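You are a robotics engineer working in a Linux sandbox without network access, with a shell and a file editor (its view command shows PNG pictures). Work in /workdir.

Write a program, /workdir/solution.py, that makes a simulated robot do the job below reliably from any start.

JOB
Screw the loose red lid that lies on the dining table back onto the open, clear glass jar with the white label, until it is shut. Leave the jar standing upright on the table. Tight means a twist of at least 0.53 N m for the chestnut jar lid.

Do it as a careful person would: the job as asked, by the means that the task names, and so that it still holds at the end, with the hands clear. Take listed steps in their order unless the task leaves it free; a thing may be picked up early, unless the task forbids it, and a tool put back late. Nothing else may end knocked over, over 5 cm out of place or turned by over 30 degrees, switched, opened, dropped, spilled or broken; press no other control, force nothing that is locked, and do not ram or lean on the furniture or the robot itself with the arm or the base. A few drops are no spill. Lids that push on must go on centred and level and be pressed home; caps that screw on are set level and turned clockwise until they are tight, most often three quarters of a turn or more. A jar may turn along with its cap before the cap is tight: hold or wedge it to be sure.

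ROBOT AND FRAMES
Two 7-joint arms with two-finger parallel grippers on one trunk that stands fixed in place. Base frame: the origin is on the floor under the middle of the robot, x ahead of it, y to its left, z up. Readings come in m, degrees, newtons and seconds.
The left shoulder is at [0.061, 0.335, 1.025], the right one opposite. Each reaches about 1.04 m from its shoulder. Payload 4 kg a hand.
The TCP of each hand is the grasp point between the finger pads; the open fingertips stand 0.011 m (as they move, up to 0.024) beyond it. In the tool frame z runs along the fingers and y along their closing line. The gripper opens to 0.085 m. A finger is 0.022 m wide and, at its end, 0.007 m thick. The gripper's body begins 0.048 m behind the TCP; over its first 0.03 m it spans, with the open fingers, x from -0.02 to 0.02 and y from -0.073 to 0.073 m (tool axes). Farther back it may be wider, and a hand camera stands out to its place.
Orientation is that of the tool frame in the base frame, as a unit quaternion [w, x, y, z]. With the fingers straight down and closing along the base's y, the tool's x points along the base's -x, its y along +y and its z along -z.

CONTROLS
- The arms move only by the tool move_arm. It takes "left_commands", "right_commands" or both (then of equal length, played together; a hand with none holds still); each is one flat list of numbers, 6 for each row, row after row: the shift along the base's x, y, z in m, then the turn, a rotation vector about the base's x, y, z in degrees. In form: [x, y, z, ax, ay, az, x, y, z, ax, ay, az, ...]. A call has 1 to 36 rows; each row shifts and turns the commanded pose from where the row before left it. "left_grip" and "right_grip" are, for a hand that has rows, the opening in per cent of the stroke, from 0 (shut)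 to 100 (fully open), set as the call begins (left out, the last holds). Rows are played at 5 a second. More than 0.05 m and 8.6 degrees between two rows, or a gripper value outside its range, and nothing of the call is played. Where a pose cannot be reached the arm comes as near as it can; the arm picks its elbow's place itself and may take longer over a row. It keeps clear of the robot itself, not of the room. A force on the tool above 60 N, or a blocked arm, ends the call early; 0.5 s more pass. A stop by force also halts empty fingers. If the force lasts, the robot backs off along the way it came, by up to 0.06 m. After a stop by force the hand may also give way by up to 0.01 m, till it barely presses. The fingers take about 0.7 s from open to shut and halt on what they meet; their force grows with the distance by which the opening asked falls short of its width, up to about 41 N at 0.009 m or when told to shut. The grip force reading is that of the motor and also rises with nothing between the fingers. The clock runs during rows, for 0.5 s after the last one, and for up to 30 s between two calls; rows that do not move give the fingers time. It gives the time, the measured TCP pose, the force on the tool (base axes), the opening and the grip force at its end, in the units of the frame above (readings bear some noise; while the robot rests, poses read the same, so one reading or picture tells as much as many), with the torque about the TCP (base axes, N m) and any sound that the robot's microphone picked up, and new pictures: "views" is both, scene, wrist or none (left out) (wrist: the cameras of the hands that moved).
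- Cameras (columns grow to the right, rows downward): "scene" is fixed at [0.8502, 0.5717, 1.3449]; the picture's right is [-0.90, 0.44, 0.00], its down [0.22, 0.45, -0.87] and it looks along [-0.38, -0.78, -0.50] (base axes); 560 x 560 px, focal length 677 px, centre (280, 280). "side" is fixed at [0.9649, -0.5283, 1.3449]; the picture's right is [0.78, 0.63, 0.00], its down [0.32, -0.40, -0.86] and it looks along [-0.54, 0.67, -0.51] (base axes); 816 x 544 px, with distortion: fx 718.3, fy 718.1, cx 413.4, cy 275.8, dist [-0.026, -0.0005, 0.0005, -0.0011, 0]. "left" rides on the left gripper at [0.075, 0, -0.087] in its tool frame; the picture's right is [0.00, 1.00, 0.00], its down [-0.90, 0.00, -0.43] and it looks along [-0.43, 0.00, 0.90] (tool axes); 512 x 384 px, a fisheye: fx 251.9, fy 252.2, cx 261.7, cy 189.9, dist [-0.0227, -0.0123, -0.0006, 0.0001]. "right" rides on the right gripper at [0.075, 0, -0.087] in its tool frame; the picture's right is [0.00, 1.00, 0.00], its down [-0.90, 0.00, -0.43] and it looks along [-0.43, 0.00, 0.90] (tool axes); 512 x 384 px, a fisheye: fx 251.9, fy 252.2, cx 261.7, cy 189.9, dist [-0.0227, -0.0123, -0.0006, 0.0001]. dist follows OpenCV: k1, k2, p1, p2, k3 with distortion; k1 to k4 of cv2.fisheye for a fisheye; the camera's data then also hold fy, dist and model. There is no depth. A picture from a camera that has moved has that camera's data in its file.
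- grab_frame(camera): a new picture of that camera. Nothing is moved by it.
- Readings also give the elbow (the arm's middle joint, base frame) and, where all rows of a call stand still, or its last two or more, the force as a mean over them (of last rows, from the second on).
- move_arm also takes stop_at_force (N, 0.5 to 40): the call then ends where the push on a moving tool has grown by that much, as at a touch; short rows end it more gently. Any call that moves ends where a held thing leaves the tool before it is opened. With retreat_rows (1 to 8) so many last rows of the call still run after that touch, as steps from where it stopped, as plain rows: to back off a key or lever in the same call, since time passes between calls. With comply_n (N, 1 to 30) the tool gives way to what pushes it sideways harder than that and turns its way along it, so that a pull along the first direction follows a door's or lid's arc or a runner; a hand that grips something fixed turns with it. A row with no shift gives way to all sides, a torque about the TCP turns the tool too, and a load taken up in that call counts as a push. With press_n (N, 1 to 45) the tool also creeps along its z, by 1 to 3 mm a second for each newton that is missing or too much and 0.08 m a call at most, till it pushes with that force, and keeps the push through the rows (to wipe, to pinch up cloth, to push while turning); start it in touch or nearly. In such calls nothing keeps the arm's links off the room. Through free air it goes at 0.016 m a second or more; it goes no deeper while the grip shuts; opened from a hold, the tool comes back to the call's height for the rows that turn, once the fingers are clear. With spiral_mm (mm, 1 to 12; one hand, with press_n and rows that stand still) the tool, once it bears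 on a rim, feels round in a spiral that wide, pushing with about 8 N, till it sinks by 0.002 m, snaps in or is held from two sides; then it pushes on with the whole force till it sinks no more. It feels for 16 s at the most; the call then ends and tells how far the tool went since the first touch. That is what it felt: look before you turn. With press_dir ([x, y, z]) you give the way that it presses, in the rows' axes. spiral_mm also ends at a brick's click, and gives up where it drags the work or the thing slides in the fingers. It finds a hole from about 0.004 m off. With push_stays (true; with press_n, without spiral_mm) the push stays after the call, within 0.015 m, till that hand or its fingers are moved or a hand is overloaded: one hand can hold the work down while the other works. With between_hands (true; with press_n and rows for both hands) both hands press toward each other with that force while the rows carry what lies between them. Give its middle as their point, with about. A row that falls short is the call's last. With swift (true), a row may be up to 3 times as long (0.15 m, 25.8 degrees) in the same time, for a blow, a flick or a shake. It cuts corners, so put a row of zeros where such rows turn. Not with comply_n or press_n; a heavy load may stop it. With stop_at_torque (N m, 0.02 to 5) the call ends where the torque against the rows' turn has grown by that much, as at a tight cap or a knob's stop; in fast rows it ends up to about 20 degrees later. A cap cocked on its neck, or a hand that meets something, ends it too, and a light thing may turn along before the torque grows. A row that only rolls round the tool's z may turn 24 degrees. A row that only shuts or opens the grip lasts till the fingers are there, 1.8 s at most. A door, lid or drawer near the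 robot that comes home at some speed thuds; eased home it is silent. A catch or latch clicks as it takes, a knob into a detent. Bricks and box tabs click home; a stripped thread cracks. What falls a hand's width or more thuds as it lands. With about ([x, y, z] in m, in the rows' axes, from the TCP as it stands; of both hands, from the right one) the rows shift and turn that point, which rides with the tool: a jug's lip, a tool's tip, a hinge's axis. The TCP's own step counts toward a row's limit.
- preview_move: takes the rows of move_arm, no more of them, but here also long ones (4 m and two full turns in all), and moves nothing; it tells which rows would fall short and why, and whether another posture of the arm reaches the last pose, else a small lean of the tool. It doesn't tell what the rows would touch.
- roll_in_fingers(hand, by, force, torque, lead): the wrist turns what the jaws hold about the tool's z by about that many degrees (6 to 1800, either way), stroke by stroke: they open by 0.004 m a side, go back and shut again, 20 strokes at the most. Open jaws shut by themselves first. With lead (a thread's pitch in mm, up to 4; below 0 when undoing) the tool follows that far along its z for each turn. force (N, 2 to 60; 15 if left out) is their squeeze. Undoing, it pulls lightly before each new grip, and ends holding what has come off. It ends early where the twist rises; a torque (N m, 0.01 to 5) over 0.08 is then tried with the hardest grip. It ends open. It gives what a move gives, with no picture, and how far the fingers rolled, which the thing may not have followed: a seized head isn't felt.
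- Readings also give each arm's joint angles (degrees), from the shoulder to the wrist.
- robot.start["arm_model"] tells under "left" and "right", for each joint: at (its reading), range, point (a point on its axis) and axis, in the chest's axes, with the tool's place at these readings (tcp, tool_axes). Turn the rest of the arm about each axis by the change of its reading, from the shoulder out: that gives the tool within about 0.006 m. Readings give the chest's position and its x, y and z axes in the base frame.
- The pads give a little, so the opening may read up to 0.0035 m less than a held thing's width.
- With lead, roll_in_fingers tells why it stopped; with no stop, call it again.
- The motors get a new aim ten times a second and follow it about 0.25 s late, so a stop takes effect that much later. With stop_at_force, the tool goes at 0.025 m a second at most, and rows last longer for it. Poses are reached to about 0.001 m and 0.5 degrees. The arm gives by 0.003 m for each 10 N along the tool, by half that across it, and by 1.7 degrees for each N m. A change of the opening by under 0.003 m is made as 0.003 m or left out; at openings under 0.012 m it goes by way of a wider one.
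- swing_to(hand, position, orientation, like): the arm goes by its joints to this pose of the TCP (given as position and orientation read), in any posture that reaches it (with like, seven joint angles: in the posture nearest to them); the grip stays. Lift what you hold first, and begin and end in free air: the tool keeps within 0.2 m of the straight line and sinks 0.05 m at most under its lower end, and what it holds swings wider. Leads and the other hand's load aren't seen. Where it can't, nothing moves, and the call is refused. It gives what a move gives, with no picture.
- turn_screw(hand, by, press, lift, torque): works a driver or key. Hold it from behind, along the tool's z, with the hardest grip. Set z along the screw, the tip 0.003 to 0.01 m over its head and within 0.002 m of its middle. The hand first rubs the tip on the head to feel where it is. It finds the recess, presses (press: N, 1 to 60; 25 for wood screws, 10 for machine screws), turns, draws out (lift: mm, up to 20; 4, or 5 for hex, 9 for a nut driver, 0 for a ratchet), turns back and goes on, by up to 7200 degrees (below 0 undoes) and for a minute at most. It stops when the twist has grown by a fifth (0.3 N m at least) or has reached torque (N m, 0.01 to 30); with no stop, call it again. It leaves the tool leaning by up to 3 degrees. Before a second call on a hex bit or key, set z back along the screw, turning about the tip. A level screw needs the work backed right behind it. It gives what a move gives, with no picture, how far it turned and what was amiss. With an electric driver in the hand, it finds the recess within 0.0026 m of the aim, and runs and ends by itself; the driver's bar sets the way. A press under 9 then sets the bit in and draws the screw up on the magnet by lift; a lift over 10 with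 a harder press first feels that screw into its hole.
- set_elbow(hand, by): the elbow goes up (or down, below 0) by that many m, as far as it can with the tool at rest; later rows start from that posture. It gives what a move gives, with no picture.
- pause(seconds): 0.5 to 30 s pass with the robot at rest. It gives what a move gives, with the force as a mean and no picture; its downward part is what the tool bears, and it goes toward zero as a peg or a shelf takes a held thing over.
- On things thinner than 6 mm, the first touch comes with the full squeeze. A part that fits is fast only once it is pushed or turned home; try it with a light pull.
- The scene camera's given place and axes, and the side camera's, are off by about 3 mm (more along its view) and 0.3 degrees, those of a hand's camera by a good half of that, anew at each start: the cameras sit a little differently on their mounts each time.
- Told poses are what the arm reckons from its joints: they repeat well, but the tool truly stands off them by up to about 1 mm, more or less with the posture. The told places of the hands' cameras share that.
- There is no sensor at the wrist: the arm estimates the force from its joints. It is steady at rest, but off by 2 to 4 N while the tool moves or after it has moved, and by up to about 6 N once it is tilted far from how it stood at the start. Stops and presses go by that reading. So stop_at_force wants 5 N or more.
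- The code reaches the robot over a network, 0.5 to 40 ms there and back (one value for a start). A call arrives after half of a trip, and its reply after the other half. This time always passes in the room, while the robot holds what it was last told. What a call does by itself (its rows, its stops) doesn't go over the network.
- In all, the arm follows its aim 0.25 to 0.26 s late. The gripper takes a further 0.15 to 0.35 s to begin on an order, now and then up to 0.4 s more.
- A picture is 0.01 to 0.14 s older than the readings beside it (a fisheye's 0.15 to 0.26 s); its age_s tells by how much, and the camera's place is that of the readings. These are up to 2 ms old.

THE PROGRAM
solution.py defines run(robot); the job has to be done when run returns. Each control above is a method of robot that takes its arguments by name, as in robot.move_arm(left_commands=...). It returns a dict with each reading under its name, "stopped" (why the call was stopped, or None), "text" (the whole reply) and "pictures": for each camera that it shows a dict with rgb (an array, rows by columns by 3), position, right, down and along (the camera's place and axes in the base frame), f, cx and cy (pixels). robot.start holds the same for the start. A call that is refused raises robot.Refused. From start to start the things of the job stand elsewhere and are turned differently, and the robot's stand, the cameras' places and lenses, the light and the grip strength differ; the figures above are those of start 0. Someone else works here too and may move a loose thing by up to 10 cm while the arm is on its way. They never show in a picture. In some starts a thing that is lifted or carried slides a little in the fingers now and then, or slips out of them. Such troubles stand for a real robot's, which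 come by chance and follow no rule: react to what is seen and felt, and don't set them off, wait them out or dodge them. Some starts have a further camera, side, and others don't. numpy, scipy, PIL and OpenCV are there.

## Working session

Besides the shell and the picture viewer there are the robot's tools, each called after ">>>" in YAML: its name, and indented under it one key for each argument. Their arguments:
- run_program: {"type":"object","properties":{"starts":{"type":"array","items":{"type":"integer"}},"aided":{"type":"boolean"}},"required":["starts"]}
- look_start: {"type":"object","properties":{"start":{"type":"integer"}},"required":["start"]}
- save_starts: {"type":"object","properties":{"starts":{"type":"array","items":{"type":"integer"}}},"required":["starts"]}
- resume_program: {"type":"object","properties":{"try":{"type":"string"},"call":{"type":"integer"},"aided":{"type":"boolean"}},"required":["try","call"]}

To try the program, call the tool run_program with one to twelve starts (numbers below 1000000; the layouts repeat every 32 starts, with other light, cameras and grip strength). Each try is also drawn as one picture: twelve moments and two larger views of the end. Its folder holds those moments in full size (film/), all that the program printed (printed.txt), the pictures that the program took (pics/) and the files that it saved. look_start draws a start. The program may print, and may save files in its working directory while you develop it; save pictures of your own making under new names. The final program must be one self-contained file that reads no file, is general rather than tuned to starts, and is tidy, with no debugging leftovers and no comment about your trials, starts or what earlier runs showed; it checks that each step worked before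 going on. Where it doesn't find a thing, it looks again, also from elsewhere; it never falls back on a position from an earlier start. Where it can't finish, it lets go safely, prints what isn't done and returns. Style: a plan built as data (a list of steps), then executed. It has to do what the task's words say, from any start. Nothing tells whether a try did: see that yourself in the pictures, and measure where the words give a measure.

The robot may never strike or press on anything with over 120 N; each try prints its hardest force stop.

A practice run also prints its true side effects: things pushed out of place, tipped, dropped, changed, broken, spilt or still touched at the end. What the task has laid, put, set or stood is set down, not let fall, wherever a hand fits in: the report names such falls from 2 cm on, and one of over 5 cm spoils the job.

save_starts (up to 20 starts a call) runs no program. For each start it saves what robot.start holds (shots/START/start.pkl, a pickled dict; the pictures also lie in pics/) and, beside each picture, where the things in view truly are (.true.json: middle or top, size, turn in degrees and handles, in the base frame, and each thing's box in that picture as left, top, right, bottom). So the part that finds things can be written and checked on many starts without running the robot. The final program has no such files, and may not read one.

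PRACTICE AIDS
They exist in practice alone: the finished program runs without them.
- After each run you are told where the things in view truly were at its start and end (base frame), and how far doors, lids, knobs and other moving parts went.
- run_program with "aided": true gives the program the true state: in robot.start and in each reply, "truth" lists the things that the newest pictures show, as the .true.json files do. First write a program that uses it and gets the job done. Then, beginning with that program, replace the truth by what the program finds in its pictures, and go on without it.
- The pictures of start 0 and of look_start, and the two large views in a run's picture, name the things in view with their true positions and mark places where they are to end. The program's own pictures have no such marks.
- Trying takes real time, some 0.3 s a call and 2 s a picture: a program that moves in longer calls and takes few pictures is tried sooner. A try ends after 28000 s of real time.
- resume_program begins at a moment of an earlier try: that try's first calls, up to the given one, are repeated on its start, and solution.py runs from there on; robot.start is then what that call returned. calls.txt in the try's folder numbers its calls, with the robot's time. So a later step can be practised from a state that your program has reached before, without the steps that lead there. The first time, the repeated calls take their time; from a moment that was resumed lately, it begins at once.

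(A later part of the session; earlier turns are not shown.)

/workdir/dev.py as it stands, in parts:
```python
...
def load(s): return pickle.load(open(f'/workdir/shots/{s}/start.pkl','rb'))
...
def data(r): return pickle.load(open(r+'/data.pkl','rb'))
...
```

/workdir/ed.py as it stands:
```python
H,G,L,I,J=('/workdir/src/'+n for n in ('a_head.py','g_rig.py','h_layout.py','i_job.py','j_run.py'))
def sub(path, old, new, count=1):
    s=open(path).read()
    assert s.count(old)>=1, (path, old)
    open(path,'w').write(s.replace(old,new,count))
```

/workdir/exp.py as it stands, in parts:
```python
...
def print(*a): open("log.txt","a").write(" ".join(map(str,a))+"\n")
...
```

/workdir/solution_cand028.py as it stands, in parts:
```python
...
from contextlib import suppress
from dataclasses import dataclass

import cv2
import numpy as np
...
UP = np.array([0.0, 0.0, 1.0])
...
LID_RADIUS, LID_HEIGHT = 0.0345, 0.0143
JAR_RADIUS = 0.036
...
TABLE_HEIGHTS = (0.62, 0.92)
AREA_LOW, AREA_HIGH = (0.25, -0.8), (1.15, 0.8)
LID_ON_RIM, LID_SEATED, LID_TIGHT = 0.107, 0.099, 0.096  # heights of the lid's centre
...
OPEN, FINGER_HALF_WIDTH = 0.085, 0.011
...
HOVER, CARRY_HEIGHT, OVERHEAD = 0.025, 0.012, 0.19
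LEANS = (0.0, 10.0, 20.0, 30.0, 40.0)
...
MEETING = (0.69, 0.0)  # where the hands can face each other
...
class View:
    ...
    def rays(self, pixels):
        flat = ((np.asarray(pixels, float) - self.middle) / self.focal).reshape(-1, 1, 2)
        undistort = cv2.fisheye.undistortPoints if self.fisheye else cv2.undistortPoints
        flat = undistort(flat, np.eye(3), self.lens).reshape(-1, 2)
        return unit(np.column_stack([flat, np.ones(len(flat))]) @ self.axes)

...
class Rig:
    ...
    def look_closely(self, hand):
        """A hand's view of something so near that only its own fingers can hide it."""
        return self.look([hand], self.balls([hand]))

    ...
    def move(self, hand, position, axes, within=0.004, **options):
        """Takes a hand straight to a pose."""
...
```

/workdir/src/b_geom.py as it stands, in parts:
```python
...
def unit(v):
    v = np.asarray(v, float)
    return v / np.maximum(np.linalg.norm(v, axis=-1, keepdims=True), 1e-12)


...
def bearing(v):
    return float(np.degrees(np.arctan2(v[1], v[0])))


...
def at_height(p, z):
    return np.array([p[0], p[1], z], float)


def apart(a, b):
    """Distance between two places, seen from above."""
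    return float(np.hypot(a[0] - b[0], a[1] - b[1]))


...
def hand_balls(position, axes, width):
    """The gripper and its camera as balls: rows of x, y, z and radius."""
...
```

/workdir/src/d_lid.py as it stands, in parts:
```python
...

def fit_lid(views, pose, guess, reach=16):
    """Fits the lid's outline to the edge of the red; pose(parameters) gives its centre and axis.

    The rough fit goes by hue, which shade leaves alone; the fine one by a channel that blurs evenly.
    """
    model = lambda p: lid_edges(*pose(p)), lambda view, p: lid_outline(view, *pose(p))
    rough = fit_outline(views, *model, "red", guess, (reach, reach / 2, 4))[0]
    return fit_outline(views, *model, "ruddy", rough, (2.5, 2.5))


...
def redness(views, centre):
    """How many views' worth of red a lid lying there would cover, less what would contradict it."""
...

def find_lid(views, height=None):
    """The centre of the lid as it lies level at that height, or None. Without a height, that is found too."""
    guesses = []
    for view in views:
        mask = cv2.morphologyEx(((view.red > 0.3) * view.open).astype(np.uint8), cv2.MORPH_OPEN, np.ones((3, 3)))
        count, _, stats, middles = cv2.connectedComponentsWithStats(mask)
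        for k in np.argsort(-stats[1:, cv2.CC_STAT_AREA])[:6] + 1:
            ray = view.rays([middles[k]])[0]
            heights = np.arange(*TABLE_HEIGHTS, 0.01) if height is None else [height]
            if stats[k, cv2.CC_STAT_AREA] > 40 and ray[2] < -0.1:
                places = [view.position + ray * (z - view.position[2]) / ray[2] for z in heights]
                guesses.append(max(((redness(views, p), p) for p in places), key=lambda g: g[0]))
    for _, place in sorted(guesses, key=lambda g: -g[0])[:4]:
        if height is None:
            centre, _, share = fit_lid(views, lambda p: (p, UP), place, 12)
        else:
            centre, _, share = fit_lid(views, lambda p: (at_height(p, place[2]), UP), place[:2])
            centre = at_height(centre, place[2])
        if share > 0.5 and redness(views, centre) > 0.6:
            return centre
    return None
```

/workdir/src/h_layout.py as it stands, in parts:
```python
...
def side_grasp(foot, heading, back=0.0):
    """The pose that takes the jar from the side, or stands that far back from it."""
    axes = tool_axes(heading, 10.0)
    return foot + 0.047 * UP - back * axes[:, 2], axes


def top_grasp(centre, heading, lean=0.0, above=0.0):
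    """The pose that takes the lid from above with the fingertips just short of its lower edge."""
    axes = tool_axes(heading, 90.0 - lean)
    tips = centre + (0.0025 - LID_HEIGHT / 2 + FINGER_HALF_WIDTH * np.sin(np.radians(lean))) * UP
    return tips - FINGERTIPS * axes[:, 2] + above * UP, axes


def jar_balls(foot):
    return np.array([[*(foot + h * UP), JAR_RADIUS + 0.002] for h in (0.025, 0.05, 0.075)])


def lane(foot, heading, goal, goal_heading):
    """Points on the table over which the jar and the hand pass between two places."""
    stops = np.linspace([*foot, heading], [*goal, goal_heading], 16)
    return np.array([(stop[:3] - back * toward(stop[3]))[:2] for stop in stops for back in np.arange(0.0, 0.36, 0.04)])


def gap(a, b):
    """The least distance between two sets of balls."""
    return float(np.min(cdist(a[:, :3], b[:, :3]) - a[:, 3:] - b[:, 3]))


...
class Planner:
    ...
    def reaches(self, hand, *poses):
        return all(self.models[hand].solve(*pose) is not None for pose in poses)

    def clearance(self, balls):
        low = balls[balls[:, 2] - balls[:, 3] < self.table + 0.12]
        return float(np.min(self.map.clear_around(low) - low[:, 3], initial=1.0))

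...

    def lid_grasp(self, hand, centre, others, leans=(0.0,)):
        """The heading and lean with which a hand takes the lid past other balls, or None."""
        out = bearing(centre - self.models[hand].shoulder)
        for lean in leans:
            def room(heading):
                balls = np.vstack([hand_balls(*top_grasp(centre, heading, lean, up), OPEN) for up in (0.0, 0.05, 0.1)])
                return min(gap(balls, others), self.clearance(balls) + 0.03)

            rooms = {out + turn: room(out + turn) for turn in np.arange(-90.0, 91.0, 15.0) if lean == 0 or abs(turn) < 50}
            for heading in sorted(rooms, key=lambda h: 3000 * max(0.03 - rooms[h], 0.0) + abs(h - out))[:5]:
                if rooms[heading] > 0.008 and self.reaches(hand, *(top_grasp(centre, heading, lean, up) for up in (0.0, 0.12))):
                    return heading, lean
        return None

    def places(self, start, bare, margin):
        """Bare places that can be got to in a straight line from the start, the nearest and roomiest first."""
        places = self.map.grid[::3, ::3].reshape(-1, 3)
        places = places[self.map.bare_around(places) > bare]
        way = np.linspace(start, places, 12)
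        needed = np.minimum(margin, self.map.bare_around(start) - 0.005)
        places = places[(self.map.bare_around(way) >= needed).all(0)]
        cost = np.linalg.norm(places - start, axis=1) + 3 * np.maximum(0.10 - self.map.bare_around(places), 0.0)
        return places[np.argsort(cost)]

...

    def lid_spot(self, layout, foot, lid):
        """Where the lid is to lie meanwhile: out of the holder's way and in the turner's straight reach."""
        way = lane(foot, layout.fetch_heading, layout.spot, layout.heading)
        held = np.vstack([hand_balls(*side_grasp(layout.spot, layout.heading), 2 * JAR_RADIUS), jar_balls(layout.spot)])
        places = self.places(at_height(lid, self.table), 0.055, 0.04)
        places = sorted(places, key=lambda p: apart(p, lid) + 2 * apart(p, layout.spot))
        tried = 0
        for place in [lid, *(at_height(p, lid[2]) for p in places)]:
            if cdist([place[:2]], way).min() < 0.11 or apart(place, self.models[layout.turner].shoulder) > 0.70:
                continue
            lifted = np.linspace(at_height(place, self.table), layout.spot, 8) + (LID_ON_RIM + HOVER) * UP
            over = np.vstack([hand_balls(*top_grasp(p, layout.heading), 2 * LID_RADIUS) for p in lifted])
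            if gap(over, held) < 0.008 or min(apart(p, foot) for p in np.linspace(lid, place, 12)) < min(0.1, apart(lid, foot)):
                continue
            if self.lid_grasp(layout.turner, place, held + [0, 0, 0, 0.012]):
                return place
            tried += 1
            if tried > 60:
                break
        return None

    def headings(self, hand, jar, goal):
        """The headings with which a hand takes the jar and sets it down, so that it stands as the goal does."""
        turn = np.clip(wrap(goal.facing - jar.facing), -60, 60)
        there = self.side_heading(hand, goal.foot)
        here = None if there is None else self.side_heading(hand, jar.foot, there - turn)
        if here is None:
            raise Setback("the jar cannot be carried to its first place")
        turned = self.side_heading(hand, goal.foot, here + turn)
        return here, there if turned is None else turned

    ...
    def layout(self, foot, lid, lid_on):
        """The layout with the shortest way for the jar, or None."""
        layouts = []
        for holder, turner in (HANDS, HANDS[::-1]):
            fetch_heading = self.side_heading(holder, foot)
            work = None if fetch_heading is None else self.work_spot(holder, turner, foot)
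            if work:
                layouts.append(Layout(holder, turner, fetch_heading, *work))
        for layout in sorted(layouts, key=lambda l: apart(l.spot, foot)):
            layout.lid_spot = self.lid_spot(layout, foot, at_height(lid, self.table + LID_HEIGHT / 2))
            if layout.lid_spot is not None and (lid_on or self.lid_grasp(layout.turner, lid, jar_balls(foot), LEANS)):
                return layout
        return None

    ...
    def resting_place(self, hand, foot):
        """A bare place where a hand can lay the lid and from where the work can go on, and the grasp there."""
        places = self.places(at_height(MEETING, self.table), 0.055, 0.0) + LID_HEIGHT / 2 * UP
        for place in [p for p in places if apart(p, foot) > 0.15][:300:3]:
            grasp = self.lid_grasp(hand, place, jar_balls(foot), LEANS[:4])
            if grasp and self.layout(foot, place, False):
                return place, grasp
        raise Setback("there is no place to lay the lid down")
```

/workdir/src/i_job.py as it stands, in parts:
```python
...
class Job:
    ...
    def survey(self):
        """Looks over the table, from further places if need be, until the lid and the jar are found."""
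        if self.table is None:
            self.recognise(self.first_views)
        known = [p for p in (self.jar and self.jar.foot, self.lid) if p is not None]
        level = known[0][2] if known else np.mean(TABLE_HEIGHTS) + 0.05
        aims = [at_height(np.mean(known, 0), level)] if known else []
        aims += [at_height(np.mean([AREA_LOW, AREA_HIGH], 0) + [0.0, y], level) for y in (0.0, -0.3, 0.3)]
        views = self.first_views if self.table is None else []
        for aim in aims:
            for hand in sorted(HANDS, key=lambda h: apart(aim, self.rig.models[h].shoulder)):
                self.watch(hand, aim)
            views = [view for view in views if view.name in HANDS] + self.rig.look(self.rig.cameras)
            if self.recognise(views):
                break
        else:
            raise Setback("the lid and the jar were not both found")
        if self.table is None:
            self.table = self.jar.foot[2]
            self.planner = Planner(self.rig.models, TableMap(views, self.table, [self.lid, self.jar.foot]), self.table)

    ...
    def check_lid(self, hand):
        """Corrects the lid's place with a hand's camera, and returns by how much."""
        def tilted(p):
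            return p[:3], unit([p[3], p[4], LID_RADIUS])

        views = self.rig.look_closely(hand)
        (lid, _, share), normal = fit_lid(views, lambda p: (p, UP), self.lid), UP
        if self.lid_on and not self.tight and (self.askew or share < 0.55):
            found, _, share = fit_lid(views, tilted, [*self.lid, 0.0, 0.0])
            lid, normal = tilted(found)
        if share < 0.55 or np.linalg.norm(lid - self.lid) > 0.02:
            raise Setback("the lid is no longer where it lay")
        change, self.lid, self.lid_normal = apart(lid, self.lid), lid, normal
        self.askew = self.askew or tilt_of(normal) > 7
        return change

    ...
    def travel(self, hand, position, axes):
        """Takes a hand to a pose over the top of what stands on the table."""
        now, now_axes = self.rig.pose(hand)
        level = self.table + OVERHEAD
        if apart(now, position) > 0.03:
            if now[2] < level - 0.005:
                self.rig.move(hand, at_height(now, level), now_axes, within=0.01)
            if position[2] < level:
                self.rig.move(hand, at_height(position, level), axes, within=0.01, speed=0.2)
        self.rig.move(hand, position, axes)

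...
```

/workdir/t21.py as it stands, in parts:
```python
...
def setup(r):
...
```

```bash
cd /workdir; for r in 033_start16 033_start21; do f=runs/$r/log.txt; n=$(grep -n "!! check_jar" $f | tail -1 | cut -d: -f1); sed -n "$((n-36)),$((n-15))p" $f | cut -c1-250 | sed 's/T\[.*\] w/w/' | grep -v "grab_" ; echo; done
```

```text
= recognise True jar [0.7    0.1004 0.75  ] 84 lid [0.8475 0.0069 0.7591] axis 
> put_lid_aside left [0.745  0.265  0.7571]
> take_lid left (0.0, 10.0, 20.0, 30.0, 40.0)
> approach_lid left (0.0, 10.0, 20.0, 30.0, 40.0)
  #180 t276.0 move_   d[ 325.6 -145.4  -70.1    8.4   21.2   -1. ] n12 l p[0.8399 0.0108 0.9396] hd-22.3 pt60.0 rl0.1 F[0.7 0.6 2.6] w0.0851   jar [0.7, 0.102, 0.8] y-97 t0 | jar lid [0.85, 0.007, 0.757] y157 t0
  #181 t277.4 move_   d[ -0.2  -0.7 -45.2   0.1  -0.   -0.1] n4 l p[0.8394 0.0101 0.8951] hd-22.3 pt60.0 rl0.1 F[1.  1.  1.8] w0.0851   jar [0.7, 0.102, 0.8] y-97 t0 | jar lid [0.85, 0.007, 0.757] y157 t0
= check_lid 0.005395547368041334 jar [0.7    0.1004 0.75  ] 84 lid [0.8525 0.005  0.755 ] axis 
  #183 t279.1 move_   d[  5.4  -1.9 -94.8   0.1  -0.   -0.1] n6 l p[0.8449 0.0083 0.8   ] hd-22.3 pt60.0 rl0.1 F[1.7 0.  1.2] w0.0851   jar [0.7, 0.102, 0.8] y-97 t0 | jar lid [0.85, 0.007, 0.757] y157 t0
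= check_lid 0.0006377014050751344 jar [0.7    0.1004 0.75  ] 84 lid [0.8519 0.0049 0.7544] axis 
  #186 t280.7 move_   d[ -0.7  -0.2 -27.6   0.1  -0.   -0.1] n5 l p[0.8439 0.0082 0.772 ] hd-22.8 pt60.0 rl-0.4 F[ 0.7 -0.4  0.8] w0.0851   jar [0.7, 0.102, 0.8] y-97 t0 | jar lid [0.85, 0.007, 0.757] y157 t0
  #187 t282.6 move_ {'left_grip': 0}  d[0. 0. 0. 0. 0. 0.] n1 l p[0.8439 0.0082 0.7721] hd-22.8 pt60.0 rl-0.4 F[ 1.  -0.8  0.4] w0.0688   jar [0.7, 0.102, 0.8] y-97 t0 | jar lid [0.85, 0.006, 0.757] y157 t0
> carry left lid [-0.1069  0.2601  0.0027]
  #188 t283.7 move_   d[ 0.  0. 12.  0.  0.  0.] n3 l p[0.8444 0.0081 0.7841] hd-22.8 pt60.0 rl-0.4 F[ 2.1 -0.8  0.7] w0.0688   jar [0.7, 0.102, 0.8] y-97 t0 | jar lid [0.851, 0.005, 0.769] y157 t0
  #189 t288.2 move_   d[-107.4  260.2    0.     0.     0.     0. ] n20 l p[0.7363 0.2685 0.7843] hd-22.7 pt59.9 rl-0.0 F[-0.7 -0.3  1.6] w0.0688   jar [0.663, 0.148, 0.8] y-48 t0 | jar lid [0.743, 0.266, 0.769] y157 t0
  #190 t290.0 move_ {'stop_at_force': 10}  d[  0.    0.  -12.2   0.    0.    0. ] n6 l p[0.7366 0.2688 0.7721] hd-22.7 pt59.9 rl-0.0 F[0.8 1.7 1.4] w0.0688   jar [0.663, 0.148, 0.8] y-48 t0 | jar lid [0.743, 0.266, 0.757] y157 t0
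  #191 t291.1 move_ {'left_grip': 100}  d[0. 0. 0. 0. 0. 0.] n1 l p[0.7366 0.2689 0.7721] hd-22.7 pt59.9 rl-0.0 F[0.8 1.7 1.2] w0.0848   jar [0.663, 0.148, 0.8] y-48 t0 | jar lid [0.743, 0.267, 0.757] y157 t0
  #192 t292.6 move_   d[ 0.  0. 60.  0.  0.  0.] n5 l p[0.7363 0.2688 0.8326] hd-22.7 pt59.9 rl-0.0 F[0.3 0.1 1.6] w0.0848   jar [0.663, 0.148, 0.8] y-48 t0 | jar lid [0.743, 0.267, 0.757] y157 t0

= recognise True jar [0.6593 0.163  0.7493] 59 lid [ 0.8393 -0.0088  0.7563] axis 
> put_lid_aside left [0.745  0.235  0.7565]
> take_lid left (0.0, 10.0, 20.0, 30.0, 40.0)
> approach_lid left (0.0, 10.0, 20.0, 30.0, 40.0)
  #202 t304.3 move_   d[ 346.  -181.3  -69.6    6.7   16.7   -3.3] n12 l p[ 0.832  -0.0054  0.9389] hd-23.7 pt60.2 rl0.2 F[-0.6  1.2  1. ] w0.0853   jar [0.657, 0.161, 0.8] y-120 t0 | jar lid [0.838, -0.01, 0.757] y-158 t0
  #203 t305.6 move_   d[ -0.4  -0.  -47.2   0.   -0.3  -0.2] n4 l p[ 0.8316 -0.0053  0.8921] hd-24.1 pt59.8 rl0.1 F[0.2 0.1 0.4] w0.0853   jar [0.657, 0.161, 0.8] y-120 t0 | jar lid [0.838, -0.01, 0.757] y-158 t0
= check_lid 0.002371265848506307 jar [0.6593 0.163  0.7493] 59 lid [ 0.8397 -0.0065  0.7594] axis 
  #205 t307.2 move_   d[  0.4   2.2 -87.4   0.2   0.2   0.2] n5 l p[ 0.8318 -0.0032  0.8044] hd-24.0 pt60.3 rl0.1 F[-0.6  0.9  2. ] w0.0853   jar [0.657, 0.161, 0.8] y-120 t0 | jar lid [0.838, -0.01, 0.757] y-158 t0
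= check_lid 0.0003216730556603833 jar [0.6593 0.163  0.7493] 59 lid [ 0.8394 -0.0063  0.7589] axis 
  #208 t308.9 move_   d[ -0.1   0.3 -32.6  -0.1  -0.4   0.2] n6 l p[ 0.8323 -0.0026  0.7719] hd-23.6 pt60.0 rl0.1 F[-0.2  1.7  0.7] w0.0853   jar [0.657, 0.161, 0.8] y-120 t0 | jar lid [0.838, -0.01, 0.757] y-158 t0
  #209 t310.7 move_ {'left_grip': 0}  d[0. 0. 0. 0. 0. 0.] n1 l p[ 0.832  -0.003   0.7723] hd-23.5 pt59.8 rl-0.2 F[-1.5  1.3  1.1] w0.0697   jar [0.657, 0.161, 0.8] y-120 t0 | jar lid [0.84, -0.007, 0.757] y-158 t0
> carry left lid [-0.0944  0.2413 -0.0024]
  #210 t311.8 move_   d[ 0.  0. 12.  0.  0.  0.] n3 l p[ 0.8316 -0.0028  0.7836] hd-23.5 pt59.8 rl-0.2 F[-0.4  0.9  0.9] w0.0697   jar [0.657, 0.161, 0.8] y-120 t0 | jar lid [0.839, -0.007, 0.768] y-158 t0
  #211 t316.1 move_   d[-94.  241.1   0.7   0.    0.    0. ] n19 l p[0.7386 0.2387 0.7849] hd-23.5 pt59.9 rl-0.1 F[0.2 0.9 0.8] w0.0697   jar [0.639, 0.181, 0.8] y-95 t0 | jar lid [0.746, 0.235, 0.769] y-158 t0
  #212 t317.8 move_ {'stop_at_force': 10}  d[  0.    0.  -12.6   0.    0.    0. ] n6 l p[0.7384 0.2387 0.7724] hd-23.4 pt60.0 rl-0.1 F[0.9 1.1 1.5] w0.0697   jar [0.637, 0.18, 0.8] y-94 t0 | jar lid [0.746, 0.235, 0.757] y-158 t0
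  #213 t318.9 move_ {'left_grip': 100}  d[0. 0. 0. 0. 0. 0.] n1 l p[0.7383 0.2389 0.7709] hd-23.5 pt60.0 rl0.0 F[0.7 0.9 0.9] w0.0853   jar [0.635, 0.181, 0.8] y-93 t0 | jar lid [0.746, 0.235, 0.757] y-158 t0
  #214 t320.4 move_   d[ 0.  0. 60.  0.  0.  0.] n5 l p[0.7382 0.2391 0.8314] hd-23.5 pt60.0 rl0.0 F[-0.4  0.6  0.1] w0.0853   jar [0.635, 0.181, 0.8] y-93 t0 | jar lid [0.746, 0.235, 0.757] y-158 t0
```

```bash
cd /workdir; cat > t26.py <<'E'
exec(open('t21.py').read().split("def one")[0])
seen={}
for r in sorted(glob.glob('runs/01[5-9]_*')+glob.glob('runs/02*')+glob.glob('runs/03*')):
    if os.path.exists(r+'/data.pkl') and (int(r.split('start')[-1])<32 or int(r.split('start')[-1])%32 not in seen): seen[int(r.split('start')[-1])%32]=r
out={}
for s,r in sorted(seen.items()):
    try: P,foot,lid=setup(r)
    except KeyError: continue
    L=P.layout(foot,lid,False)
    out[s]=None if L is None else (L.holder,L.spot.round(3).tolist(),L.lid_spot.round(3).tolist())
import sys
pickle.dump(out,open(sys.argv[1],'wb')); print(len(out))
E
python3 t26.py /tmp/before.pkl; python3 - <<'E'
from ed import *
s=open(L).read()
a=s.index('    def lid_grasp'); b=s.index('    def places')
s=s[:a]+'''    def room(self, poses, others):
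        """How far an open hand keeps from other balls and from the things on the table, in any of the poses."""
        balls = np.vstack([hand_balls(*pose, OPEN) for pose in poses])
        return min(gap(balls, others), self.clearance(balls) + 0.03)

    def lid_grasp(self, hand, centre, others, leans=(0.0,)):
        """The heading and lean with which a hand takes the lid past other balls, or None."""
        out = bearing(centre - self.models[hand].shoulder)
        for lean in leans:
            headings = out + np.arange(-45.0, 46.0, 15.0) if lean else out + np.arange(-90.0, 91.0, 15.0)
            rooms = {h: self.room([top_grasp(centre, h, lean, up) for up in (0.0, 0.05, 0.1)], others) for h in headings}
            for heading in sorted(rooms, key=lambda h: 3000 * max(0.03 - rooms[h], 0.0) + abs(h - out))[:5]:
                poses = [top_grasp(centre, heading, lean, up) for up in (0.0, 0.12)]
                if rooms[heading] > 0.008 and self.reaches(hand, *poses):
                    return heading, lean
        return None

'''+s[b:]
a=s.index('    def lid_spot'); b=s.index('    def headings')
s=s[:a]+'''    def lid_spot(self, layout, foot, lid, lid_on):
        """Where the lid is to lie meanwhile: out of the holder's way and in the turner's straight reach."""
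        grasp = self.lid_grasp(layout.turner, lid, jar_balls(foot), LEANS)
        if grasp is None and not lid_on:
            return None

        def can_carry_to(place):
            stops = np.linspace(lid, place, 16)
            return (min(apart(p, foot) for p in stops) >= min(0.1, apart(lid, foot))
                    and self.room([top_grasp(p, *grasp) for p in stops], jar_balls(foot)) > 0.006)

        def can_lift_from(place):
            lifted = np.linspace(at_height(place, self.table), layout.spot, 8) + (LID_ON_RIM + HOVER) * UP
            over = np.vstack([hand_balls(*top_grasp(p, layout.heading), 2 * LID_RADIUS) for p in lifted])
            return gap(over, held) >= 0.008

        way = lane(foot, layout.fetch_heading, layout.spot, layout.heading)
        held = np.vstack([hand_balls(*side_grasp(layout.spot, layout.heading), 2 * JAR_RADIUS), jar_balls(layout.spot)])
        places = self.places(at_height(lid, self.table), 0.055, 0.04) + (lid[2] - self.map.grid[0, 0, 2]) * UP
        places = (p for p in [lid, *sorted(places, key=lambda p: apart(p, lid) + 2 * apart(p, layout.spot))]
                  if apart(p, self.models[layout.turner].shoulder) <= 0.70 and cdist([p[:2]], way).min() >= 0.11
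                  and (lid_on or can_carry_to(p)) and can_lift_from(p))
        return next((p for p in islice(places, 60) if self.lid_grasp(layout.turner, p, held + [0, 0, 0, 0.012])), None)

'''+s[b:]
open(L,'w').write(s)
sub(L,'''            layout.lid_spot = self.lid_spot(layout, foot, at_height(lid, self.table + LID_HEIGHT / 2))
            if layout.lid_spot is not None and (lid_on or self.lid_grasp(layout.turner, lid, jar_balls(foot), LEANS)):''','''            layout.lid_spot = self.lid_spot(layout, foot, at_height(lid, self.table + LID_HEIGHT / 2), lid_on)
            if layout.lid_spot is not None:''')
sub(L,'''        places = self.places(at_height(lid, self.table), 0.055, 0.04) + (lid[2] - self.map.grid[0, 0, 2]) * UP
''','''        places = self.places(lid, 0.055, 0.04)
''')
sub(L,'''        """Bare places that can be got to in a straight line from the start, the nearest and roomiest first."""
        places = self.map.grid[::3, ::3].reshape(-1, 3)
''','''        """Bare places, level with the start and with a straight way from it, the nearest and roomiest first."""
        places = self.map.grid[::3, ::3].reshape(-1, 3) * [1, 1, 0] + start[2] * UP
''')
sub(L,'''self.places(at_height(MEETING, self.table), 0.055, 0.0) + LID_HEIGHT / 2 * UP''','''self.places(at_height(MEETING, self.table + LID_HEIGHT / 2), 0.055, 0.0)''')
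sub(H,'''from dataclasses import dataclass
''','''from dataclasses import dataclass
from itertools import islice
''')
D='/workdir/src/d_lid.py'
s=open(D).read()
a=s.index('def find_lid')
s=s[:a]+'''def find_lid(views):
    """The centre of the lid, or None."""
    guesses = []
    for view in views:
        mask = cv2.morphologyEx(((view.red > 0.3) * view.open).astype(np.uint8), cv2.MORPH_OPEN, np.ones((3, 3)))
        _, _, stats, middles = cv2.connectedComponentsWithStats(mask)
        for k in np.argsort(-stats[1:, cv2.CC_STAT_AREA])[:6] + 1:
            ray = view.rays([middles[k]])[0]
            if stats[k, cv2.CC_STAT_AREA] > 40 and ray[2] < -0.1:
                places = [view.position + ray * (z - view.position[2]) / ray[2] for z in np.arange(*TABLE_HEIGHTS, 0.01)]
                guesses.append(max(((redness(views, p), p) for p in places), key=lambda g: g[0]))
    for pose, free, needed in ((level, [], 0.5), (tilted, [0.0, 0.0], 0.6)):
        for _, place in sorted(guesses, key=lambda g: -g[0])[:4]:
            found, _, share = fit_lid(views, pose, [*place, *free], 12)
            if share > needed and redness(views, found[:3]) > 0.6:
                return found[:3]
    return None
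'''
s=s.replace('''def fit_lid(''','''def level(parameters):
    return parameters, UP


def tilted(parameters):
    return parameters[:3], unit([*parameters[3:], LID_RADIUS])


def fit_lid(''',1)
open(D,'w').write(s)
sub(I,'''        def tilted(p):
            return p[:3], unit([p[3], p[4], LID_RADIUS])

        views = self.rig.look_closely(hand)
        (lid, _, share), normal = fit_lid(views, lambda p: (p, UP), self.lid), UP''','''        views = self.rig.look_closely(hand)
        (lid, _, share), normal = fit_lid(views, level, self.lid), UP''')
sub(I,'''        level = known[0][2] if known else np.mean(TABLE_HEIGHTS) + 0.05
        aims = [at_height(np.mean(known, 0), level)] if known else []
        aims += [at_height(np.mean([AREA_LOW, AREA_HIGH], 0) + [0.0, y], level) for y in (0.0, -0.3, 0.3)]''','''        height = known[0][2] if known else np.mean(TABLE_HEIGHTS) + 0.05
        aims = [at_height(np.mean(known, 0), height)] if known else []
        aims += [at_height(np.mean([AREA_LOW, AREA_HIGH], 0) + [0.0, y], height) for y in (0.0, -0.3, 0.3)]''')
sub(I,'''        level = self.table + OVERHEAD
        if apart(now, position) > 0.03:
            if now[2] < level - 0.005:
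                self.rig.move(hand, at_height(now, level), now_axes, within=0.01)
            if position[2] < level:
                self.rig.move(hand, at_height(position, level), axes, within=0.01, speed=0.2)''','''        height = self.table + OVERHEAD
        if apart(now, position) > 0.03:
            if now[2] < height - 0.005:
                self.rig.move(hand, at_height(now, height), now_axes, within=0.01)
            if position[2] < height:
                self.rig.move(hand, at_height(position, height), axes, within=0.01, speed=0.2)''')
E
grep -n "\blevel\b" src/*.py | grep -v '"""' | cut -c1-150; python3 t26.py /tmp/after.pkl; python3 -c "
import pickle
a,b=(pickle.load(open('/tmp/%s.pkl'%n,'rb')) for n in ('before','after'))
for k in a:
    if a[k]!=b[k]: print(k,a[k],b[k])
print(sorted(a))"
```

```text
32
src/d_lid.py:18:def level(parameters):
src/d_lid.py:66:    for pose, free, needed in ((level, [], 0.5), (tilted, [0.0, 0.0], 0.6)):
src/e_jar.py:15:    level = np.arange(len(angles)) < 50
src/e_jar.py:20:    inward = on_wall(angles - ~level * np.sign(angles) * 6.4, heights + level * np.sign(0.042 - heights) * 0.004)
src/e_jar.py:21:    onward = on_wall(angles + level * 1.0, heights + ~level * 0.001)
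src/i_job.py:103:        (lid, _, share), normal = fit_lid(views, level, self.lid), UP
32
11 ('left', [0.492, -0.528, 0.75], [0.58, -0.44, 0.757]) ('left', [0.492, -0.528, 0.75], [0.58, -0.425, 0.757])
[0, 1, 2, 3, 4, 5, 6, 7, 8, 9, 10, 11, 12, 13, 14, 15, 16, 17, 18, 19, 20, 21, 22, 23, 24, 25, 26, 27, 28, 29, 30, 31]
```

```bash
cd /workdir; time OMP_NUM_THREADS=1 python3 t21.py | grep -v "\[\]"; time python3 t25.py | tail -24
```

```text
175 175
019_start10 right [0.685 0.055] [0.67  0.205] [41. 20.] ('right', 0.0, 0.0)
019_start17 right [0.685 0.055] [0.61 0.19] [43. 10.] ('right', 0.0, 0.0)
019_start18 right [ 0.655 -0.005] [ 0.805 -0.005] [24. 20.] ('right', 0.0, 0.17)
019_start19 right [0.7 0.1] [0.58  0.205] [46. 10.] ('right', 0.0, 0.0)
019_start2 right [0.685 0.055] [ 0.85  -0.005] [23. 30.] ('right', 0.0, 0.29)
019_start20 right [0.7 0.1] [0.58 0.22] [47. 10.] ('right', 0.0, 0.0)
019_start22 right [0.7   0.085] [0.58 0.22] [47. 10.] ('right', 0.0, 0.0)
019_start23 right [0.7   0.085] [0.55 0.22] [49. 10.] ('right', 0.0, 0.0)
020_start15 right [0.7 0.1] [0.565 0.235] [48. 10.] ('right', 0.0, 0.0)
020_start19 right [0.7 0.1] [0.55 0.22] [48. 10.] ('right', 0.0, 0.0)
020_start21 right [0.7   0.085] [0.565 0.205] [47. 10.] ('right', 0.0, 0.0)
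020_start25 right [0.685 0.055] [0.55 0.16] [45.  0.] ('right', 0.0, 0.0)
020_start26 right [0.655 0.01 ] [ 0.805 -0.005] [24. 20.] ('right', 0.0, 0.18)
020_start27 right [0.685 0.055] [0.565 0.16 ] [44. 10.] ('right', 0.0, 0.0)
020_start28 right [0.7 0.1] [0.535 0.265] [51. 20.] ('right', 0.0, 0.0)
020_start29 right [0.7   0.085] [0.55 0.13] [44.  0.] ('right', 0.0, 0.02)
020_start3 right [0.7 0.1] [0.595 0.22 ] [46. 20.] ('right', 0.0, 0.0)
020_start30 left [ 0.616 -0.35 ] [ 0.655 -0.005] [-30.   0.] ('left', 0.0, 0.2)
020_start31 right [0.685 0.055] [0.58  0.175] [44. 10.] ('right', 0.0, 0.0)
020_start32 right [0.685 0.055] [0.85 0.01] [24. 30.] ('right', 0.0, 0.26)
031_start0 right [0.685 0.055] [0.835 0.07 ] [28. 30.] ('right', 0.0, 0.15)
031_start11 left [ 0.492 -0.528] [ 0.64  -0.005] [-30.   0.] ('left', 0.0, 0.44)
031_start16 right [0.7 0.1] [0.67 0.25] [44. 30.] ('right', 0.0, 0.0)
031_start21 right [0.7   0.085] [0.58 0.19] [45. 10.] ('right', 0.0, 0.0)
real	0m51.325s
user	1m38.556s
sys	0m0.902s

real	3m6.030s
user	3m5.851s
sys	0m0.275s
```

```bash
cd /workdir && ls && wc -l src/*
```

```text
build.py
dev.py
devhook.py
ed.py
exp.py
explib.py
faults.py
lib.py
m2.py
mont.py
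pics
runs
shots
sm.py
solution.py
solution_cand028.py
solution_safe021.py
src
src_bak015
src_bak020
src_bak023
start0
summ.py
t1.py
t10.py
t11.py
t12.py
t13.py
t14.py
t15.py
t16.py
t17.py
t17b.py
t18.py
t19.py
t2.py
t20.py
t21.py
t22.py
t23.py
t24.py
t25.py
t26.py
t3.py
t4.py
t5.py
t6.py
t7.py
t8.py
t9.py
tw.py
view
   39 src/a_head.py
  122 src/b_geom.py
  110 src/c_view.py
   71 src/d_lid.py
  127 src/e_jar.py
   49 src/f_map.py
   93 src/g_rig.py
  185 src/h_layout.py
  456 src/i_job.py
   91 src/j_run.py
   24 src/z_exp.py
 1367 total
```

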